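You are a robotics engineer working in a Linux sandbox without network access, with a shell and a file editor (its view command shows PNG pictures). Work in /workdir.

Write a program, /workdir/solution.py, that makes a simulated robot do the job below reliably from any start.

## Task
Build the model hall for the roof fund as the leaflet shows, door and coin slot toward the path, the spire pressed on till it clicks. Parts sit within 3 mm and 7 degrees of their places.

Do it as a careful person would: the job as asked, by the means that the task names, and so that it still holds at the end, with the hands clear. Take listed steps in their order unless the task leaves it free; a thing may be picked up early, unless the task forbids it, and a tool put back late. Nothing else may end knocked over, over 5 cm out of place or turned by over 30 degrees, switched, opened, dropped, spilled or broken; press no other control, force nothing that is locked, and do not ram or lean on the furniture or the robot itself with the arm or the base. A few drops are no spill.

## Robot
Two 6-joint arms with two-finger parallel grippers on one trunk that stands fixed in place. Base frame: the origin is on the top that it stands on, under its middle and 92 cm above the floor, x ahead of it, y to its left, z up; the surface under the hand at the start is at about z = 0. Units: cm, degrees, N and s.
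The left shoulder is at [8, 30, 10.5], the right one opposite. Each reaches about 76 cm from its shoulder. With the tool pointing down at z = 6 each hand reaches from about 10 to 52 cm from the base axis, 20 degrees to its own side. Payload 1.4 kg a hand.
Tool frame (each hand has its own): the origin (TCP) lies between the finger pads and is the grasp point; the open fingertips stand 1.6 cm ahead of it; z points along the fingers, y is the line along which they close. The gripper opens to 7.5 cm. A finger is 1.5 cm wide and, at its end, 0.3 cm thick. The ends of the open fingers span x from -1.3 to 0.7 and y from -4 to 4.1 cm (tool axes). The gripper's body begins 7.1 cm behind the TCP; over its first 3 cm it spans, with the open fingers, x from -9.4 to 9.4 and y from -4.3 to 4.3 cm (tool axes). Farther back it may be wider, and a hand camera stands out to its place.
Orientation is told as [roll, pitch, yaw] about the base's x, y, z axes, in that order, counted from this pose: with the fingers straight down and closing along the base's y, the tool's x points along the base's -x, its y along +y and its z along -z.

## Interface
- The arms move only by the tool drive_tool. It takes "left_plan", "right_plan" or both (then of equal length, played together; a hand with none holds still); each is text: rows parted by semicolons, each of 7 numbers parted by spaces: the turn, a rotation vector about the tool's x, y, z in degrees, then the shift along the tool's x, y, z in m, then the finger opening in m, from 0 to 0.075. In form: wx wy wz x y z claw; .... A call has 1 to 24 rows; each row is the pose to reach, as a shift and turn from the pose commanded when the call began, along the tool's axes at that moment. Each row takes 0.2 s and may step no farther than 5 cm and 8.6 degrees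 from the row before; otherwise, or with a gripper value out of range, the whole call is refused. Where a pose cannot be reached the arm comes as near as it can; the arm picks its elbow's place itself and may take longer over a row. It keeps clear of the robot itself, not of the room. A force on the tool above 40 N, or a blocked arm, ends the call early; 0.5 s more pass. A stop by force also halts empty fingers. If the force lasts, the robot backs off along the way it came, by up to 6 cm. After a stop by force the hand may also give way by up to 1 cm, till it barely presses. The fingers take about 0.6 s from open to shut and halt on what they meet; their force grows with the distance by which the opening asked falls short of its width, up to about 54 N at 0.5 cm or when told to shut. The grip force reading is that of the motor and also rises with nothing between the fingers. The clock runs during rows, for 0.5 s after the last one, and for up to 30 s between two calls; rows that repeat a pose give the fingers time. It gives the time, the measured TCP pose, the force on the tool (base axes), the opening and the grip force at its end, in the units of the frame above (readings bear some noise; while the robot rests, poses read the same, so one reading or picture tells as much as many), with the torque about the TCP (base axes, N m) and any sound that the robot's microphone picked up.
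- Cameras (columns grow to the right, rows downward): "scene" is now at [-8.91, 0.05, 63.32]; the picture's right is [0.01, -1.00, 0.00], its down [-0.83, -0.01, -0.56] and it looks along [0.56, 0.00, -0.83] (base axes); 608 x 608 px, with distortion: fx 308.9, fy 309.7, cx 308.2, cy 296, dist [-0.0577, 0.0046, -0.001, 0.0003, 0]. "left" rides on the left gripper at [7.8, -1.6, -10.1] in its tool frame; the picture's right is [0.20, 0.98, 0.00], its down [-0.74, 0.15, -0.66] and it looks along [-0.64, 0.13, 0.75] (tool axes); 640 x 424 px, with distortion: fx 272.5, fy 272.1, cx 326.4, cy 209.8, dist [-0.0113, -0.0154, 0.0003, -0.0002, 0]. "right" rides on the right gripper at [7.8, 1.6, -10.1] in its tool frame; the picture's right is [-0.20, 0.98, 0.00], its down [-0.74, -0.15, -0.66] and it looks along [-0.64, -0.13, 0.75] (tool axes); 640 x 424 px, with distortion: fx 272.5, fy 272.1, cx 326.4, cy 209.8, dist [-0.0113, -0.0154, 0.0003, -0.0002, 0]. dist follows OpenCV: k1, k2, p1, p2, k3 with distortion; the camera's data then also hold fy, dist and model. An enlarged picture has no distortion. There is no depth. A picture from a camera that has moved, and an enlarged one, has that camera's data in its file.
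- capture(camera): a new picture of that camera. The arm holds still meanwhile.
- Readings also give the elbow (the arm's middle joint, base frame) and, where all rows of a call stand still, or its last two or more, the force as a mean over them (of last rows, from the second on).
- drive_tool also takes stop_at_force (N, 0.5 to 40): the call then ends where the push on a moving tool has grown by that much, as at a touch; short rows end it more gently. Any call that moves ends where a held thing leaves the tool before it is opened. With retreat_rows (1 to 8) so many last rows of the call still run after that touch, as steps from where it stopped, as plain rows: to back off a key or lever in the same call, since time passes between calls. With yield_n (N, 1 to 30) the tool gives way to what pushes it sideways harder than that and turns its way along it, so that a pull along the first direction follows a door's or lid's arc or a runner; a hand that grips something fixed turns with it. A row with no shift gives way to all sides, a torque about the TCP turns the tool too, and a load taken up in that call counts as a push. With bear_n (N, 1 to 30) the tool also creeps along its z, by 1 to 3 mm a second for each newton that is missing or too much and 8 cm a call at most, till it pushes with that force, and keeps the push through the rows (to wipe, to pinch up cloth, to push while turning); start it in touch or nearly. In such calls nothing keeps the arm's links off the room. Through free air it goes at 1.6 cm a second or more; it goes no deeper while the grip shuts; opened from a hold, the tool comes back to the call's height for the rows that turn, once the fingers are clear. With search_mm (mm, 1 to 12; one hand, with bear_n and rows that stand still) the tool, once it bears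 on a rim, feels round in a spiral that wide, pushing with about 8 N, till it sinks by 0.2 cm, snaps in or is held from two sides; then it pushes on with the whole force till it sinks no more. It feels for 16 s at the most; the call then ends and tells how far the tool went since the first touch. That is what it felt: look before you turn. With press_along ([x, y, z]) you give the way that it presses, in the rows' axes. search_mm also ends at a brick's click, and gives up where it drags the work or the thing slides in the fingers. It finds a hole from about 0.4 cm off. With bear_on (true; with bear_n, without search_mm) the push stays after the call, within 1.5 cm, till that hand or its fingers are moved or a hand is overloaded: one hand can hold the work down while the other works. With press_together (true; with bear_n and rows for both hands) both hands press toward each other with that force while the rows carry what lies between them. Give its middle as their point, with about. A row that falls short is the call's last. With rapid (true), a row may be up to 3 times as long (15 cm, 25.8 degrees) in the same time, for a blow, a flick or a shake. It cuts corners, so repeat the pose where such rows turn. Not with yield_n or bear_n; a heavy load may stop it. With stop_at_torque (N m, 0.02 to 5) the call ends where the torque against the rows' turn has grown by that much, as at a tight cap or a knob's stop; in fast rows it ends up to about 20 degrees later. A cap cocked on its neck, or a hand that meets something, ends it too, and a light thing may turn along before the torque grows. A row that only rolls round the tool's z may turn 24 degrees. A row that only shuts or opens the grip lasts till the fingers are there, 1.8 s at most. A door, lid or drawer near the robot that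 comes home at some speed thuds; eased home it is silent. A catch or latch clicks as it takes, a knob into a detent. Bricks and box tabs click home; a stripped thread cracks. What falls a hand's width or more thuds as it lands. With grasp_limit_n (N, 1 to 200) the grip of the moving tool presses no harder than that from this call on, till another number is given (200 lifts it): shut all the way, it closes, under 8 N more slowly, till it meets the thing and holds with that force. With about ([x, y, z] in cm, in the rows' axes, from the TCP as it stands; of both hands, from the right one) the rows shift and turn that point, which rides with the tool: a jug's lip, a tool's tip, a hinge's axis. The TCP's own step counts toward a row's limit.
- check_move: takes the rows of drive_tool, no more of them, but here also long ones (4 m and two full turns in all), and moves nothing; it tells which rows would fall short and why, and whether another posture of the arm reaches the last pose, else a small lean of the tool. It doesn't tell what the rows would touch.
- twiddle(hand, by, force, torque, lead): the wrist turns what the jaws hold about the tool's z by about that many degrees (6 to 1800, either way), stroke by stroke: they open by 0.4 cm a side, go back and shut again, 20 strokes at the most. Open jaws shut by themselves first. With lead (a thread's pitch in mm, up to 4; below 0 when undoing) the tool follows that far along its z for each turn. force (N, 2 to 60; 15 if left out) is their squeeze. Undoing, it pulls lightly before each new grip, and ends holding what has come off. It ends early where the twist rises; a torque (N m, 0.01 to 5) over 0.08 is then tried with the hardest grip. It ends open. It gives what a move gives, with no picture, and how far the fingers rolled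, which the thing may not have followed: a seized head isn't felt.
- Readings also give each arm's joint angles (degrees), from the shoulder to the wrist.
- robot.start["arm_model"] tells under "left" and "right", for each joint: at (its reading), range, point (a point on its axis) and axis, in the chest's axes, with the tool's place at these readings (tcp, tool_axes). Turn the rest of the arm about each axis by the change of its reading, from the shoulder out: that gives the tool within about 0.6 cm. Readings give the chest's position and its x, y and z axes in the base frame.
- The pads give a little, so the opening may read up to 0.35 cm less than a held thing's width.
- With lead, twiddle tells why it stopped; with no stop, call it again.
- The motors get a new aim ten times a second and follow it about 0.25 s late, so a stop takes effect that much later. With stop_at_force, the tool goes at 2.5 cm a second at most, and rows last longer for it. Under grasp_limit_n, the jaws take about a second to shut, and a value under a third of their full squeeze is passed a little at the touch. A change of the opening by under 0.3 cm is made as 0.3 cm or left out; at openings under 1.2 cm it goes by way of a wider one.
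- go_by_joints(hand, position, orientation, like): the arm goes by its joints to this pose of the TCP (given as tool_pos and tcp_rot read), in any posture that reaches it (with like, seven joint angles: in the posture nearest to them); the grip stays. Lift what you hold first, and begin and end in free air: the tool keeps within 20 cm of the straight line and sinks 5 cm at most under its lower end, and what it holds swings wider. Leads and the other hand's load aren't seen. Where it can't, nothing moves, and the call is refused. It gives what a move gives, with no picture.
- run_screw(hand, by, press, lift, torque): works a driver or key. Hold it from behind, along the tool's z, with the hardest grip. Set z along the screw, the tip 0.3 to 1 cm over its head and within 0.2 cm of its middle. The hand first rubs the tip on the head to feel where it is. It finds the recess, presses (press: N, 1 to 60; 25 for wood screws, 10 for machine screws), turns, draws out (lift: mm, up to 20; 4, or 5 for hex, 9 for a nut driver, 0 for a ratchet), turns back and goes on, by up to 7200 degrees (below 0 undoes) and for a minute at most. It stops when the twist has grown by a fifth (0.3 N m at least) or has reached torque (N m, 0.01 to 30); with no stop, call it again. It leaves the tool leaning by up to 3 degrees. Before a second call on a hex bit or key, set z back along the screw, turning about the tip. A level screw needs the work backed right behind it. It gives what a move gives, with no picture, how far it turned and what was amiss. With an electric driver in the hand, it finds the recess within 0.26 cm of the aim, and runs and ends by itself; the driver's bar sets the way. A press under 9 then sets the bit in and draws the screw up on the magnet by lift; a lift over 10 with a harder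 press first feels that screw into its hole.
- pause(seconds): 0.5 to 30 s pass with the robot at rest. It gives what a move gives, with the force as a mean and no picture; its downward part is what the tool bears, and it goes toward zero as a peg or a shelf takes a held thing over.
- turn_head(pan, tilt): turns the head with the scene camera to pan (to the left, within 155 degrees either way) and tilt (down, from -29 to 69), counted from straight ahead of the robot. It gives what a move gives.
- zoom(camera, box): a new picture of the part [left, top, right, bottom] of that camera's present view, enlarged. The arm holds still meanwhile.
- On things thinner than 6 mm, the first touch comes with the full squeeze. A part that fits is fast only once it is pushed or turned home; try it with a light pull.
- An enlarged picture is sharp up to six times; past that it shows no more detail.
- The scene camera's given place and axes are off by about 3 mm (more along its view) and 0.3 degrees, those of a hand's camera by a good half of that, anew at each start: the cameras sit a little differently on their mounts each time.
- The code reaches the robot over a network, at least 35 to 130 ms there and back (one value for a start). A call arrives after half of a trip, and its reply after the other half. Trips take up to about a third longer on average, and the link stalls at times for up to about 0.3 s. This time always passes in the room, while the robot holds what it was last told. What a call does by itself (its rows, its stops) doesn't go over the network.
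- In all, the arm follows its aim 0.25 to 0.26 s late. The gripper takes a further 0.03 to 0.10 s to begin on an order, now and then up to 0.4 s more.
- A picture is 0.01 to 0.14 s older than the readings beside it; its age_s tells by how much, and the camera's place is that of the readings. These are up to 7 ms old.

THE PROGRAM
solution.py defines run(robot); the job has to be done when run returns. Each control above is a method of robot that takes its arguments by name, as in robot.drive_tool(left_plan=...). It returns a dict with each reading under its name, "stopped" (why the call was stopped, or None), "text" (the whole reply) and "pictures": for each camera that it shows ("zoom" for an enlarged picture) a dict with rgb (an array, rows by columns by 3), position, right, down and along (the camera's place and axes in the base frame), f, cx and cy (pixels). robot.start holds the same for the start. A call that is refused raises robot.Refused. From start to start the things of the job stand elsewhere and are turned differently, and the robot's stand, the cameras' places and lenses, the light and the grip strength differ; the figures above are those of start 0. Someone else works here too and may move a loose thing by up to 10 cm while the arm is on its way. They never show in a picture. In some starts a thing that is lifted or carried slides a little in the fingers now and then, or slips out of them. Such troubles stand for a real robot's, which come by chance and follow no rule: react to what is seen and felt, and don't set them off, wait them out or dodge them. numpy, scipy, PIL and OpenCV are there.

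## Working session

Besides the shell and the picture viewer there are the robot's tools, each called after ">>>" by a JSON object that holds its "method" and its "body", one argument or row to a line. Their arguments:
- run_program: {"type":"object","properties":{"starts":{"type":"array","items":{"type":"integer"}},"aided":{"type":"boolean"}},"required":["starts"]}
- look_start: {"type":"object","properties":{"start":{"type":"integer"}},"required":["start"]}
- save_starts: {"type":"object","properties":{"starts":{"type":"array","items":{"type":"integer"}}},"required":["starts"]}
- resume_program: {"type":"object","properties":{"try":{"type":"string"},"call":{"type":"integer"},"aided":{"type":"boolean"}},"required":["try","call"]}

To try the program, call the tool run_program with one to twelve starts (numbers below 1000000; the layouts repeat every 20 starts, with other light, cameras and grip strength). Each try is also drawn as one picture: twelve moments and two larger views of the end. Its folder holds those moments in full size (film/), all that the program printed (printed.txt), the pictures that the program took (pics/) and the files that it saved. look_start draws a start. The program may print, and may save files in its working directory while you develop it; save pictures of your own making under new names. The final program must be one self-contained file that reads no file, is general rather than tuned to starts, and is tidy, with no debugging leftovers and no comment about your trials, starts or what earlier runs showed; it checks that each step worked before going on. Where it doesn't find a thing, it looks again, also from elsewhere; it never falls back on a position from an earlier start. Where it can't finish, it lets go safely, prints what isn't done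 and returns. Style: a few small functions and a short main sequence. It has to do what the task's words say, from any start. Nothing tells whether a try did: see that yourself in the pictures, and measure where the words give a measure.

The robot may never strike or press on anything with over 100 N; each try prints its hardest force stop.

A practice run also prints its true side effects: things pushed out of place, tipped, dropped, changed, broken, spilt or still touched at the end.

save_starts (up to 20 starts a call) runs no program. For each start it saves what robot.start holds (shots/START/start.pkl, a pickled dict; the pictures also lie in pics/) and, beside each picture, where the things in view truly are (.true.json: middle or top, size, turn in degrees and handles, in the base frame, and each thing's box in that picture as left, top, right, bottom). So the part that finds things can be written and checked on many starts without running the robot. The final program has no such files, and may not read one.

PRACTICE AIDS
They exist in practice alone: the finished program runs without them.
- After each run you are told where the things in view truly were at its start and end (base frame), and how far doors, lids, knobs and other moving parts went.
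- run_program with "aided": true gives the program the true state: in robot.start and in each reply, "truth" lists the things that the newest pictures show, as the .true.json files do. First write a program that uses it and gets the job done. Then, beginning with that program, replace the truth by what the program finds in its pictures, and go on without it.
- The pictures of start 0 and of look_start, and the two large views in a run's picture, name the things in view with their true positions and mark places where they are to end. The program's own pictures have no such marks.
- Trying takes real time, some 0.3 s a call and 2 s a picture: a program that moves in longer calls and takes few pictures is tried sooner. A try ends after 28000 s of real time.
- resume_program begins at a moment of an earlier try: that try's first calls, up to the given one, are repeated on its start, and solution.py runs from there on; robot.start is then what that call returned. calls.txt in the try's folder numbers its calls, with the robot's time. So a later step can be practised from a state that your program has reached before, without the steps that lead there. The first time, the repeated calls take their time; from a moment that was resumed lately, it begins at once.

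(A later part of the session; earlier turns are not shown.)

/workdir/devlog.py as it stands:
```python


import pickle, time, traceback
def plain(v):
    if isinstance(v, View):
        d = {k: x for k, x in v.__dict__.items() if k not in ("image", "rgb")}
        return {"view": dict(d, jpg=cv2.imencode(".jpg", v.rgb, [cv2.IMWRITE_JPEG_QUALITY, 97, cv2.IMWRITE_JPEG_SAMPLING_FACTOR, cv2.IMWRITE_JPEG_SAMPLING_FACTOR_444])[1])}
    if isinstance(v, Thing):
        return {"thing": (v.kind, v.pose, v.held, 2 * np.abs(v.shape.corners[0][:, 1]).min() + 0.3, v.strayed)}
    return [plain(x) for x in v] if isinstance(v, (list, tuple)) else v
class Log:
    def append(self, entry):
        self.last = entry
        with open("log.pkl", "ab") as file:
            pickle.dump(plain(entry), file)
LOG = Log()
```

```bash
cd /workdir; ls; cat mk.sh; wc -l src/*
```

```text
an1.py
an18.py
an19.py
an2.py
an20.py
an21.py
an22.py
an23.py
an24.py
an25.py
an26.py
an4.py
an5.py
an6.py
an7.py
an8.py
an9.py
b2.py
b3.py
b4.py
b5.py
bundle.py
dev.py
devlog.py
devrun.py
drops.pkl
e1.py
e2.py
e3.py
e4.py
e5.py
e6.py
ed.py
errs.pkl
errs14.pkl
ev.py
exp2.py
exp3.py
exp4.py
exp5.py
exp6.py
exp7.py
exp8.py
exp9.py
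fing.py
first.pkl
fitk.py
kin.py
meas.py
mk.sh
mont.py
o1.txt
o2.txt
pics
poses.pkl
rect.py
rl.py
runs
shots
sm.py
solution.py
src
src_014
src_015
src_016
src_017
src_018
start0
surveys.pkl
t1.py
t10.py
t11.py
t12.py
t13.py
t14.py
t15.py
t16.py
t17.py
t18.py
t19.py
t2.py
t3.py
t4.py
t5.py
t6.py
t7.py
t8.py
t9.py
tab.py
tfind.py
tplan.py
v.py
#!/bin/bash
# ./mk.sh "{start: (seats, drops)}" "default drops"
cd /workdir; (cat src/[a-z]_*.py devlog.py devrun.py; python3 -c "
import pickle
J=${1:-dict()}
key=lambda s:(lambda r:r['left_tool_pos']+r['right_tool_pos'])(pickle.load(open(f'shots/{s}/start.pkl','rb')))
print('PARTS =',[(key(s),j) for s,j in J.items()])
print('DROPS =',repr(${2:-[]}))") > solution.py; python3 -c "import ast;ast.parse(open('solution.py').read())"
   60 src/a_base.py
  141 src/b_shape.py
  136 src/c_parts.py
  243 src/d_vision.py
  287 src/e_arm.py
  138 src/f_find.py
  239 src/g_site.py
  106 src/g_tfall.py
  185 src/g_uplan.py
   91 src/h_work.py
  181 src/i_place.py
  122 src/j_main.py
 1929 total
```

```bash
cd /workdir; wc -c src/*; cat src/a_base.py src/b_shape.py src/c_parts.py
```

```text
 1479 src/a_base.py
 5522 src/b_shape.py
 7498 src/c_parts.py
13613 src/d_vision.py
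15693 src/e_arm.py
 7603 src/f_find.py
14007 src/g_site.py
 5591 src/g_tfall.py
11174 src/g_uplan.py
 4909 src/h_work.py
 7776 src/i_place.py
 4856 src/j_main.py
99721 total
"""Builds the model hall: finds each part, aligns it by the hand camera, and sets it in."""
import contextlib
import functools
import heapq
import itertools
import re

import cv2
import numpy as np
from scipy.spatial import ConvexHull, cKDTree
from scipy.spatial.transform import Rotation

DEG = np.pi / 180
inv = np.linalg.inv
norm = np.linalg.norm


class Trouble(Exception):
    """A step that did not work."""


# ---------------------------------------------------------------- poses (4 x 4, cm)

def frame(place=(0, 0, 0), turn=np.eye(3)):
    pose = np.eye(4)
    pose[:3, :3], pose[:3, 3] = turn, place
    return pose


def rot(vector):
    return cv2.Rodrigues(np.array(vector, float))[0]


def upright(x, y, z, yaw=0.0):
    return frame((x, y, z), rot((0, 0, yaw * DEG)))


def raised(pose, height):
    return frame((0, 0, height)) @ pose


def apply(pose, points):
    return np.asarray(points, float) @ pose[:3, :3].T + pose[:3, 3]


def twist(step, centre):
    """The motion that turns by step[3:] about centre and shifts by step[:3]."""
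    turn = rot(step[3:])
    return frame(centre - turn @ centre + step[:3], turn)


def offset(pose, goal):
    """Shift and rotation vector, in base axes, that lead from pose to goal."""
    turn = Rotation.from_matrix(goal[:3, :3] @ pose[:3, :3].T).as_rotvec()
    return np.concatenate([goal[:3, 3] - pose[:3, 3], turn])


def unit(vectors):
    return vectors / np.maximum(norm(vectors, axis=-1, keepdims=True), 1e-9)


# ---------------------------------------------------------------- shapes

def rect(x, y, along_x, along_y):
    return [(x + i * along_x / 2, y + j * along_y / 2) for i, j in ((-1, -1), (1, -1), (1, 1), (-1, 1))]


def circle(x, y, radius, sides=20):
    return [(x + radius * np.cos(a), y + radius * np.sin(a)) for a in np.arange(sides) * 2 * np.pi / sides]


def level(outline, z):
    return [(x, y, z) for x, y in outline]


class Shape:
    """Edges to look for in pictures, and convex solids that hide things and stand in the way."""

    def __init__(self, sunk=0.0):
        self.edges, self.solids, self.cones, self.corners = [], [], [], []
        self.sunk = sunk

    def outline(self):
        return np.vstack(self.corners)

    def middle(self):
        return (self.outline.min(0) + self.outline.max(0)) / 2

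    def size(self):
        return np.ptp(self.outline, axis=0)

    def filling(self):
        """Points all through the solids."""
        axes = [np.linspace(low, high, int((high - low) / 0.45) + 2) for low, high in zip(self.outline.min(0), self.outline.max(0))]
        grid = np.array(list(itertools.product(*axes)))
        return np.vstack([self.outline, grid[self.distances(grid) < 0.05]])

    def distances(self, points):
        """About how far the points are outside the solids."""
        return np.min([(points @ planes[:, :3].T + planes[:, 3]).max(1) for planes in self.solids], axis=0)

    def loop(self, points):
        self.edges += list(zip(points, points[1:] + points[:1]))
        return self

    def solid(self, points):
        self.solids.append(np.unique(ConvexHull(points).equations.round(5), axis=0))
        self.corners.append(np.array(points, float))
        return self

    def cage(self, one, other):
        self.edges += list(zip(one, other))
        return self.loop(one).loop(other)

    def block(self, one, other):
        return self.cage(one, other).solid(one + other)

    def box(self, outline, low, high):
        return self.block(level(outline, low), level(outline, high))

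    def peg(self, along_x, along_y, height, chamfer=0.1):
        """A box on the foot, with its lower edges cut."""
        tip, full = level(rect(0, 0, along_x - 2 * chamfer, along_y - 2 * chamfer), 0), rect(0, 0, along_x, along_y)
        return self.loop(tip).cage(level(full, chamfer), level(full, height)).solid(tip + level(full, chamfer) + level(full, height))

    def lathe(self, profile):
        """A round body from (radius, height) pairs."""
        for radius, z in profile:
            self.loop(level(circle(0, 0, radius * 1.004, 28), z))
        for (r0, z0), (r1, z1) in zip(profile, profile[1:]):
            self.cones.append((r0, z0, r1, z1))
            self.solid(level(circle(0, 0, r0, 14), z0) + level(circle(0, 0, r1, 14), z1))
        return self

    def lines(self, eye):
        """The edges, with the outlines that round bodies have when seen from eye."""
        lines = list(self.edges)
        for r0, z0, r1, z1 in self.cones:
            reach = (r0 + (r1 - r0) * (eye[2] - z0) / (z1 - z0)) / norm(eye[:2])
            for side in (-1, 1):
                a = np.arctan2(eye[1], eye[0]) + side * np.arccos(np.clip(reach, -1, 1))
                tall = abs(reach) < 1
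                lines.append([(r * np.cos(a), r * np.sin(a), z) for r, z in ((r0, z0), (r1, z1) if tall else (r0, z0))])
        return np.array(lines, float).reshape(-1, 2, 3)


class Thing:
    def __init__(self, kind, shape, pose):
        self.kind, self.shape, self.pose = kind, shape, pose
        self.held, self.strayed, self.fell, self.sunk = False, False, False, shape.sunk

    @property
    def outline(self):
        return apply(self.pose, self.shape.outline)

    @property
    def middle(self):
        return apply(self.pose, self.shape.middle)

    @property
    def fallen(self):
        return self.pose[2, 2] < np.cos(10 * DEG)

    @property
    def foot(self):
        """The corners of the shape on the side that is down."""
        return self.shape.outline[self.heights(self.shape.outline) < 0.01]

    def gap(self, points):
        """About how far the nearest of the points is from the thing, up to 4 cm."""
        local = (points - self.pose[:3, 3]) @ self.pose[:3, :3]
        near = local[(np.abs(local - self.shape.middle) < self.shape.size / 2 + 4).all(1)]
        return min(self.shape.distances(near).min(), 4) if len(near) else 4

    def heights(self, points):
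        """How high points of the shape are over the side that is down."""
        up = np.round(self.pose[2, :3])
        return points @ up - (self.shape.outline @ up).min()


def hidden(points, eye, things):
    """Which points the things hide from the eye."""
    covered = np.zeros(len(points), bool)
    for thing in things:
        back = inv(thing.pose)
        start, end = apply(back, points), apply(back, eye)
        for planes in thing.shape.solids:
            here = start @ planes[:, :3].T + planes[:, 3] + 0.012
            there = planes[:, :3] @ end + planes[:, 3] + 0.012
            near = np.flatnonzero(~((here > 0) & (there > 0)).any(1))
            here = here[near]
            cross = here / np.where(here == there, 1e-9, here - there)
            enter = np.where(here > 0, cross, 0).max(1)
            leave = np.where(there > 0, cross, 1).min(1)
            covered[near[leave > enter]] = True
    return covered


# ---------------------------------------------------------------- the kit (cm; z up from each part's foot)

HOUSE_X, POST_X, POST_Y = 2.5, 3.6, 5.5
BOARD = 2.0  # the thickness of the board that the kit stands on
# the slots of the holders that the parts come in: along x, along y, and deep
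SLOTS = {"post": (1.15, 1.15, 1.4), "short wall": (0.6, 6.4, 0.8), "long wall": (0.6, 10.2, 0.8), "door wall": (0.6, 10.2, 0.8),
         "tower": (1.67, 1.67, 1.0), "chimney": (1.07, 1.07, 1.0), "sign": (0.87, 0.87, 1.4), "tree": (0.87, 0.87, 1.4),
         "plate": (16.7, 19.5, 0.8)}


def plate_shape():
    shape = Shape(sunk=0.8).box(rect(0, 0, 15.6, 18.4), 0, 2)
    holes = [rect(x, y, 1.15, 1.15) for x, y in rect(HOUSE_X, 0, 2 * POST_X, 2 * POST_Y)]
    recess, path = rect(-3.05, 0, 2.45, 4.56), rect(-6.005, 0, 3.45, 3.22)
    for outline in holes + [recess, path, rect(-5.6, -6.6, 0.873, 0.873), circle(-5.6, 6.6, 0.44)]:
        shape.loop(level(outline, 2))
    return shape


def post_shape():
    side, groove, floor, foot, top = 0.893, 0.307, 0.396, 1.4, 8.0
    outline = [(-side, -side), (-groove, -side), (-groove, -floor), (groove, -floor), (groove, -side), (side, -side),
               (side, -groove), (floor, -groove), (floor, groove), (side, groove), (side, side), (-side, side)]
    shape = Shape(sunk=foot + 0.1).cage(level(outline, foot), level(outline, top)).peg(1.08, 1.08, foot, 0.12)
    for xs, ys in (((-side, -groove), (-side, side)), ((-side, side), (groove, side)),
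                   ((-side, floor), (-floor, side)), ((groove, side), (-side, -groove))):
        shape.solid(list(itertools.product(xs, ys, (foot, top))))
    return shape


def wall_shape(length, windows):
    shape = Shape(sunk=1.0).peg(0.49, length, 6.49, 0.1)
    for x, middle in itertools.product((-0.28, 0.28), windows):
        shape.loop([(x, y, z) for y, z in rect(middle, 3.78, 1.81, 2.79)])
    return shape


def roof_shape():
    half, ridge, eave = 5.6, 4.8, 1.2
    gable = [(-half, 0.82), (half, 0.82), (half, eave), (0, ridge), (-half, eave)]

    def on_slope(outline):
        return [(x, y, ridge - abs(x) * (ridge - eave) / half + 0.02) for x, y in outline]

    shape = Shape(sunk=0.5).block(*([(x, y, z) for x, z in gable] for y in (-7.49, 7.49))).peg(6.52, 9.0, 0.82, 0.2)
    for x, y, outer, inner, top in ((0, 0, 3.4, 1.67, 6.4), (2.6, -5.2, 1.98, 1.07, 5.2)):
        foot = rect(x, y, outer, outer)
        shape.box(foot, 2, top).loop(level(rect(x, y, inner, inner), top))
        shape.loop(on_slope([foot[0], (x, foot[0][1]), foot[1], foot[2], (x, foot[2][1]), foot[3]]))
    return shape.loop(on_slope(rect(-3.71, 0, 1.38, 4.42)))


def tower_shape():
    shape = Shape(sunk=1.1).peg(1.59, 1.59, 1.03, 0.13).box(rect(0, 0, 2.58, 2.58), 1.03, 3.8)
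    for yaw, louvre in itertools.product((0, 90, 180, 270), (1.8, 2.2, 2.6, 3.0)):
        shape.loop(apply(upright(0, 0, 0, yaw), [(1.31, y, z) for y, z in rect(0, louvre, 1.41, 0.22)]).tolist())
    return shape.lathe([(0.4, 3.8), (0.4, 4.61), (0.28, 4.73)])


def tree_shape():
    shape = Shape(sunk=1.6).lathe([(0.385, 0), (0.385, 3.09)]).lathe([(1.28, 3.09), (1.465, 3.24), (1.5, 5.08), (0.3, 7.1)])
    shape.edges = [edge for edge in shape.edges if edge[0][2] != 5.08]  # the crown's shoulder is smooth
    return shape


def holder_shape(kind):
    x, y, depth = SLOTS[kind]
    shape = Shape()
    for side in (-1, 1):
        for outline in (rect(side * (x / 2 + 0.25), 0, 0.5, y + 1), rect(0, side * (y / 2 + 0.25), x + 1, 0.5)):
            shape.solid(level(outline, 0) + level(outline, depth))
    inner, outer = (circle(0, 0, x / 2 + rim) if kind == "tree" else rect(0, 0, x + 2 * rim, y + 2 * rim) for rim in (0, 0.5))
    return shape.loop(level(inner, depth)).loop(level(outer, depth)).loop(level(outer, 0))


class Holder(Thing):
    """The holder that a part stands in."""

    def __init__(self, part):
        super().__init__("holder", holder_shape(part.kind), upright(*part.pose[:3, 3], np.arctan2(*part.pose[1::-1, 0]) / DEG))
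        self.holds = part.kind


SHAPES = {
    "plate": plate_shape(), "post": post_shape(), "roof": roof_shape(), "tower": tower_shape(), "tree": tree_shape(),
    "short wall": wall_shape(6.3, [0]), "long wall": wall_shape(10.1, [-2.85, 0, 2.85]),
    "door wall": wall_shape(10.1, [-3, 3]).box(rect(-0.39, 0, 0.29, 2.8), 1.03, 5.07),
    "step": Shape().peg(2.21, 4.39, 1.01, 0.13).box(rect(0.53, 0, 1.15, 4.39), 1.01, 1.54),
    "chimney": Shape(sunk=1.1).peg(1, 1, 1.03, 0.12).box(rect(0, 0, 1.59, 1.59), 1.03, 3.6).loop(level(rect(0, 0, 0.93, 0.93), 3.6)),
    "spire": Shape().lathe([(1.6, 0), (1.6, 1)]).lathe([(1.48, 1), (0.18, 4)]),
    "sign": Shape(sunk=1.6).peg(0.8, 0.8, 3.12, 0.1).box(rect(0, 0, 0.8, 3.99), 3.12, 5.28)}

# a finger's sections: the place along the tool's z, its ends in x, and its thickness
FINGER = np.array([(-6.8, -9.3, 1.0, 2.4), (-4.6, -6.3, 0.8, 2.25), (-1.1, -3.1, 0.7, 0.8), (1.7, -0.6, 0.62, 0.28)])
# a finger's outline before the hand camera, with y counted from its pad
FINGER_OUTLINE = [(0.63, 2.205, -4.6), (0.62, 0.76, -1.1), (0.615, 0.275, 1.57), (0.57, 0, 1.7), (-0.62, -0.035, 1.53), (-4.59, 0.175, -3)]


def finger_shape(width, grow=0.0):
    shape = Shape()
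    for side, k in itertools.product((-1, 1), range(len(FINGER) - 1)):
        shape.solid([(x, side * (width / 2 + y), z + grow) for z, far, near, thick in FINGER[k:k + 2]
                     for x in (far - grow, near + grow) for y in (-grow, thick + grow)])
    return shape.solid(list(itertools.product((-9.3, 1.8), (-5.5, 5.5), (-10, -6.8))))


def grips(turns, width, pad):
    """Ways to hold a part: the fingers close along its y, turned about z; pad is the middle of their pads."""
    return [(rot((0, 0, (turn + half) * DEG)), width, np.array(pad)) for turn in turns for half in (0, 180)]


class Kind:
    """period: the turn after which the part looks the same; spare: further grips for when it has fallen over;
    lean: how far it may lean as it stands; contrast: how clearly its edges show against the lawn."""

    def __init__(self, colour, period, usual=(), spare=(), lean=0.3, contrast=1.0):
        self.colour, self.period, self.usual, self.spare, self.contrast = colour, period, list(usual), list(spare), contrast
        self.standing = np.array([0.5, 0.5, 0.02, 0.3 * DEG, lean * DEG, 10 * DEG])


ROUND, SQUARE = range(0, 180, 30), (0, 90)
KINDS = {
    "plate": Kind("lawn", 360),
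    "holder": Kind("wood", 180),
    "roof": Kind("slate", 360, grips([90], 3.4, (0, 0, 5.3)) + grips([0], 3.4, (0, 0, 6.1))),
    "long wall": Kind("red", 180, grips([90], 0.5, (0, 0, 5.4)), lean=2),
    "door wall": Kind("red blue", 360, grips([90], 0.8, (-0.14, 0, 5.0)), lean=3),
    "short wall": Kind("red", 180, grips([90], 0.5, (0, 0, 5.4)), grips([0], 6.3, (0, 0, 4.7)), lean=2),
    "post": Kind("white", 360, grips(SQUARE, 1.8, (0, 0, 5.6)), grips(SQUARE, 1.8, (0, 0, 3)) + grips(SQUARE, 1.8, (0, 0, 7.2))),
    "tower": Kind("white", 90, grips(SQUARE, 2.6, (0, 0, 2.8))),
    "step": Kind("grey", 360, grips([0], 4.4, (-0.15, 0, 1.85)) + grips([90], 2.2, (0, 0, 1.45)), grips([0], 4.4, (0.3, 0, 1))),
    "chimney": Kind("orange", 90, grips(SQUARE, 1.6, (0, 0, 2.8))),
    "spire": Kind("teal", 1, grips(ROUND, 3.2, (0, 0, 1.3))),
    "tree": Kind("leaf", 1, grips(ROUND, 3.0, (0, 0, 4.5)), contrast=0.55),
    "sign": Kind("yellow", 360, grips([0], 4.0, (0, 0, 4.5)) + grips([90], 0.8, (0, 0, 4.5)), grips([0], 0.8, (0, 0, 2.3)))}
```

```bash
cd /workdir; cat src/e_arm.py
```

```text
# ---------------------------------------------------------------- the arms

DOWN = np.diag([-1.0, 1.0, -1.0])
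JOINTS = [0, 1, 3, 4, 5, 6]
PLAY = np.array([0.5, 1.3, 1.1, 1.1, 0.7, 0.7]) * DEG  # how far friction lets each joint trail its command
SAG = np.array([0, 0.15, 0.2, 0, 0, 0]) * DEG
SHOULDER = np.eye(6)[1]  # the joint that alone lowers the hand almost straight down
WRIST = np.array([0, 0, 0, 1, 1, 1.0])
STIFFNESS = np.array([120, 120, 120, 40, 40, 40.0])  # N m a radian, at the most
PARKED = np.radians([-25, -17, 105, 38, 90, 0])
# how far the joints' readings, the hand camera's mount and the head camera's idea of the room may be off
FAULTS = np.r_[np.array([1.5, 1.5, 1.5, 2.5, 2.5, 4]) * DEG, np.repeat([0.25, 0.6 * DEG, 0.5, 0.3 * DEG], 3)]
SLACK = np.diag(np.repeat([0.11, 0.35 * DEG], 3) ** 2)  # the part of the tool's pose that no calibration tells


def tool_turn(yaw, lean):
    """The tool's axes, turned by yaw and with the fingers leaning away from the camera."""
    return rot((0, 0, yaw * DEG)) @ rot((0, -lean * DEG, 0)) @ DOWN


def camera_mount(view, tool, width):
    """The hand camera's pose on the tool, bettered by how the fingers show in its picture."""
    view.pose, fingers = inv(tool) @ view.pose, Thing("fingers", Shape(), np.eye(4))
    for side in (-1, 1):
        outline = [(x, side * (width / 2 + y), z) for x, y, z in FINGER_OUTLINE]
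        fingers.shape.edges += list(zip(outline, outline[1:]))
    motion, found = register(view, [fingers], [], view.pose[:3, 3], np.diag(np.repeat([0.2, 0.17 * DEG], 3) ** 2))
    LOG.append(("mount", found, offset(view.pose, inv(motion) @ view.pose))) #dev
    return inv(motion) @ view.pose if found > 0.6 else view.pose


class Arm:
    """One arm: its joints as commanded and as read, its calibration, and the error that the last look showed beyond that."""

    def __init__(self, robot, side):
        self.robot, self.side = robot, side
        model, chest = robot.start["arm_model"][side], np.array(robot.start["chest position"])
        self.home, self.limits = np.radians(model["at"])[JOINTS], np.radians(model["range"])[JOINTS]
        self.pivots, self.axes = np.array(model["point"])[JOINTS] + chest, unit(np.array(model["axis"])[JOINTS])
        self.home_pose = frame(model["tcp"] + chest, Rotation.from_matrix(np.transpose(model["tool_axes"])).as_matrix())
        self.fault, self.covariance, self.sightings = np.zeros(18), np.diag(FAULTS ** 2), []
        self.tool_fault, self.room_fault = np.eye(4), np.eye(4)
        self.error, self.opening = np.zeros(6), 7.5
        self.part, self.hold, self.first_hold, self.other = None, None, None, None
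        self.sag, self.clicked = SAG.copy(), False
        self.note(robot.start)
        self.command = self.joints.copy()
        self.mount = camera_mount(View(robot.start["pictures"][side]), self.reckon(self.joints)[0], self.width)

    def reckon(self, joints):
        """The tool's pose as the robot reckons it, and its Jacobian."""
        turn, shift, axes, pivots = np.eye(3), np.zeros(3), np.zeros((6, 3)), np.zeros((6, 3))
        for k, vector in enumerate(self.axes * (joints - self.home)[:, None]):
            axes[k], pivots[k] = turn @ self.axes[k], turn @ self.pivots[k] + shift
            turn = turn @ rot(vector)
            shift = pivots[k] - turn @ self.pivots[k]
        pose = frame(shift, turn) @ self.home_pose
        return pose, np.hstack([np.cross(axes, pose[:3, 3] - pivots), axes]).T

    def forward(self, joints):
        """The tool's pose by the calibration, and its Jacobian."""
        pose, jacobian = self.reckon(joints + self.fault[:6])
        return self.room_fault @ pose @ self.tool_fault, jacobian

    def solve(self, goal, joints):
        """The joint angles for a tool pose, or None."""
        for _ in range(16):
            pose, jacobian = self.forward(joints)
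            miss = offset(pose, goal)
            if np.abs(miss).max() < 1e-4:
                return joints
            step = np.linalg.lstsq(jacobian, miss, rcond=1e-6)[0]
            joints = joints + step * min(1, 0.5 / np.abs(step).max())
        return None

    def note(self, reply):
        """Takes in the readings; the finer pose reading sharpens those of the joints."""
        value = lambda name: reply[f"{self.side}_{name}"]
        joints = np.radians(value("joint angles"))[JOINTS]
        read = frame(value("tool_pos"), Rotation.from_euler("xyz", value("tcp_rot"), degrees=True).as_matrix() @ DOWN)
        pose, jacobian = self.reckon(joints)
        weights = np.repeat([1 / 0.008, 1 / (0.04 * DEG), 1 / (0.04 * DEG)], [3, 3, 6])
        rows, miss = np.r_[jacobian, np.eye(6)], np.r_[offset(pose, read), np.zeros(6)]
        self.joints = joints + np.linalg.lstsq(rows * weights[:, None], miss * weights, rcond=None)[0]
        self.width, self.force, self.reply = value("width"), np.array(value("contact_force")), reply
        self.clicked |= bool(re.search(r"heard:.*(snap|click)", reply["text"]))

    @property
    def pose(self):
        return self.forward(self.joints + self.error)[0]

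    @property
    def load(self):
        """The pose of the held part."""
        return self.pose @ self.hold

    def sensitivity(self, joints):
        """The tool's pose, and how it changes with each number of the calibration."""
        pose, jacobian = self.forward(joints)
        room = np.eye(6)
        room[:3, 3:] = np.cross(np.eye(3), pose[:3, 3]).T
        return pose, np.hstack([jacobian, np.kron(np.eye(2), pose[:3, :3]), room])

    def doubt(self):
        """The covariance of the tool's pose before a look."""
        rows = self.sensitivity(self.joints)[1]
        return rows @ self.covariance @ rows.T + SLACK

    def learn(self, pose, sharpness):
        """Calibrates the arm anew with one more sighting of the tool's true pose."""
        self.sightings = [one for one in self.sightings if norm(one[0] - self.joints) > 0.2]
        self.sightings.append((self.joints, pose, sharpness @ inv(np.eye(6) + SLACK @ sharpness)))
        for _ in range(4):
            matrix, pull = np.diag(FAULTS ** -2), -self.fault / FAULTS ** 2
            for joints, seen, weight in self.sightings:
                expected, rows = self.sensitivity(joints)
                miss = offset(expected, seen)
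                weighted = rows.T @ weight / (1 + (len(self.sightings) > 5) * miss @ weight @ miss / 40)
                matrix, pull = matrix + weighted @ rows, pull + weighted @ miss
            self.covariance = inv(matrix)
            self.fault = self.fault + self.covariance @ pull
            self.tool_fault, self.room_fault = (twist(step, np.zeros(3)) for step in self.fault[6:].reshape(2, 6))
            if np.abs(self.covariance @ pull / FAULTS).max() < 0.3:
                break
        self.believe(pose)

    def believe(self, pose):
        joints = self.solve(pose, self.joints)
        self.error = np.zeros(6) if joints is None else joints - self.joints

    def margin(self, joints):
        return min((joints - self.limits[:, 0]).min(), (self.limits[:, 1] - joints).min()) / DEG

    def posture(self, goal):
        """The joint angles, elbow up, that bring the tool to the goal, or None."""
        x, y, _ = goal[:3, 3] - self.pivots[0]
        seed = np.radians([0, 20, 70, 60, 90, 0])
        seed[0] = np.arctan2(y, x) * self.axes[0, 2]
        pose, jacobian = self.reckon(seed)
        turn = Rotation.from_matrix(goal[:3, :3] @ pose[:3, :3].T).as_rotvec()
        seed[5] = turn @ jacobian[3:, 5]
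        joints = self.solve(goal, seed)
        return None if joints is None else (joints + np.pi) % (2 * np.pi) - np.pi

    def reach(self, goal):
        """The readings at which the tool truly is at the goal, near its present pose."""
        joints = self.solve(goal, self.joints + self.error)
        if joints is None or self.margin(joints - self.error) < -1:
            raise Trouble("a pose is out of reach")
        return joints - self.error

    def over(self, goal, height):
        """The pose from which the shoulder alone lowers the hand by that height to the goal."""
        joints = self.reach(goal) + self.error
        return self.forward(joints + SHOULDER * height / self.forward(joints)[1][2, 1])[0]

    def trim(self, goal):
        """The readings that bring the held part's foot nearest to the goal by the shoulder and the wrist alone."""
        joints, free = self.joints.copy(), np.flatnonzero(SHOULDER + WRIST)
        weights = 1 / np.array([0.01, 0.01, 0.01, DEG, DEG, 0.2 * DEG])
        foot = frame(self.part.foot.mean(0))
        for _ in range(3):
            pose, rows = self.forward(joints + self.error)
            held = pose @ self.hold @ foot
            rows[:3] += np.cross(rows[3:].T, held[:3, 3] - pose[:3, 3]).T
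            joints[free] += np.linalg.lstsq(rows[:, free] * weights[:, None], offset(held, goal @ foot) * weights, rcond=None)[0]
        return joints

    def drive(self, path, opening=None):
        """Commands a list of joint angles, with rows put in where a step is long."""
        self.opening = self.opening if opening is None else min(opening, 7.5)
        rows, last = [], self.command
        for joints in np.clip(path, *self.limits.T):
            steps = np.array([self.reckon(one)[1] @ (joints - last) for one in np.linspace(last, joints, 5)])
            count = int(max(norm(steps[:, :3], axis=1).max() / 3.6, norm(steps[:, 3:], axis=1).max() / (7.6 * DEG),
                            np.abs(joints - last).max() / (7 * DEG))) + 1
            rows += list(np.linspace(last, joints, count + 1)[1:])
            last = joints
        for first in range(0, len(rows), 24):
            self.send(rows[first:first + 24])

    def plan(self, rows):
        """The rows of joint angles as the robot takes them: counted from the pose last commanded."""
        back = inv(self.reckon(self.command)[0])
        steps = [offset(np.eye(4), back @ self.reckon(joints)[0]) for joints in rows]
        return {f"{self.side}_plan": ";".join(" ".join(f"{v:.6f}" for v in np.r_[step[3:] / DEG, step[:3] / 100, self.opening / 100])
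                                              for step in steps)}

    def keeps_clear(self, above, below):
        """Asks the robot whether the arm can get to these joint angles, and shake there, without meeting the robot itself."""
        shakes = 1.8 * PLAY * np.array([(a, b, -c, b, a, c) for a, b, c in itertools.product((-1, 1), repeat=3)])
        rows = np.r_[np.linspace(self.command, above, 13)[1:], above + shakes[::2], below + shakes]
        try:
            return "fall short" not in self.robot.check_move(**self.plan(np.clip(rows, *self.limits.T)))["text"]
        except self.robot.Refused:
            return False

    def send(self, rows):
        """Makes one call of the rows. Where the arm falls short, it goes back a few rows."""
        try:
            self.note(self.robot.drive_tool(**self.plan(rows)))
        except self.robot.Refused as refusal:
            raise Trouble(f"a move was refused ({refusal})") from refusal
        LOG.append(("drive", self.side, np.array(rows), self.joints, self.width, self.force, self.reply["stopped"], self.reply["text"])) #dev
        passed, self.command = [self.command] * 4 + list(rows), rows[-1]
        short = re.search(r"out of reach.*?row (\d+)", self.reply["text"])
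        if self.reply["stopped"]:
            self.other.note(self.reply)
            self.command, self.other.command = self.joints.copy(), self.other.joints.copy()
            raise Trouble(self.reply["stopped"])
        if short:
            self.command = self.joints - SAG
            self.anchor(passed[int(short[1]) - 1])
            raise Trouble("the arm fell short of its way")

    def anchor(self, joints):
        """Commands joint angles outright, so that the commanded pose is known exactly; False if that is refused."""
        pose = self.reckon(joints)[0]
        angles = Rotation.from_matrix(pose[:3, :3] @ DOWN).as_euler("xyz", degrees=True)
        try:
            self.note(self.robot.go_by_joints(hand=self.side, position=pose[:3, 3].tolist(), orientation=angles.tolist(),
                                              like=np.insert(joints / DEG, 2, 0).tolist()))
        except self.robot.Refused:
            LOG.append(("trouble", "anchor refused")) #dev
            return False
        self.command = joints
        return True

    def glide(self, goal, pace=0.4):
        """Goes straight to a tool pose, pace cm a row, leading each joint by its play."""
        start, step = self.pose, offset(self.pose, goal)
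        count = int(max(norm(step[:3]) / pace, norm(step[3:]) / (1.5 * DEG))) + 2
        path = np.array([self.reach(twist(step * share, start[:3, 3]) @ start) for share in np.linspace(0, 1, count)])
        lead = 0.85 * PLAY * np.clip(np.gradient(path, axis=0) * count / (0.15 * DEG), -1, 1)
        self.drive(list(path + lead - SAG) + [path[-1] + lead[-1] - SAG, path[-1] - SAG])

    def settle(self, joints, which=1.0):
        """Brings the chosen joints to these angles by a dying shake that gets them past their friction."""
        middle = np.where(which, joints - self.sag, self.joints - SAG)
        shake = which * PLAY * (1, 1, -1, 1, 1, 1)
        swings = np.array([1.7, -1.4, 1.25, -1.12, 1.02, -0.93, 0.85, -0.77])
        self.drive([middle - swing * shake for swing in np.repeat(np.r_[swings, 0], 2)])
        self.sag += 0.5 * which * np.clip(self.joints - joints, -0.5 * DEG, 0.5 * DEG)

    def dip(self, drop):
        """Lowers or lifts the hand by the shoulder alone; the other joints stay stuck."""
        start, turn = self.joints[1], -drop / self.forward(self.joints)[1][2, 1]
        rest, way = self.joints - np.where(WRIST, self.sag, SAG), np.sign(turn)
        turns = np.linspace(0, turn, int(abs(turn) / (0.25 * DEG)) + 2) + way * 0.9 * PLAY[1]
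        self.drive([rest] + [rest + SHOULDER * one for one in np.r_[turns, turns[-1]]])
        for _ in range(3 * (drop < 0)):
            short = self.joints[1] - start - turn
            if short > 0.3 * DEG:
                self.drive([self.command - SHOULDER * min(short, DEG)] * 2)

    def push(self, force):
        """Presses straight down with about this force, with a tremor that lets the joints give way to a guiding edge."""
        wrench = np.r_[self.force + (0, 0, -force), self.reply[f"{self.side}_torque"]] * (0.01, 0.01, 0.01, 1, 1, 1)
        aim = self.command + self.reckon(self.joints)[1].T @ wrench / STIFFNESS
        tremor = 0.65 * PLAY * (-1) ** ((np.arange(9)[:, None] + np.arange(6)) // 2)
        self.drive(np.r_[np.linspace(self.command, aim, 4)[1:], aim + tremor, [aim] * 3])

    def relax(self):
        self.drive(np.linspace(self.command, self.joints - self.sag, 4)[1:])

    def grip(self, opening):
        self.drive([self.command] * 4, opening)

    def still_holds(self):
        """Whether the part is yet between the fingers; if not, it is given up."""
        if self.part:
            self.grip(0)
            if self.width < 0.15:
                self.part.held, self.part.strayed, self.part = False, True, None
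        return self.part is not None

    def rise(self, height):
        """Goes straight up as far as the arm reaches, and the rest of the way by the shoulder."""
        for share in (1, 0.6, 0.3, 0):
            goal = raised(self.pose, height * share)
            joints = self.solve(goal, self.joints + self.error)
            if joints is not None and self.margin(joints - self.error) > -1:
                self.glide(goal, pace=0.3)
                break
        if share < 1:
            self.dip(-height * (1 - share))
```

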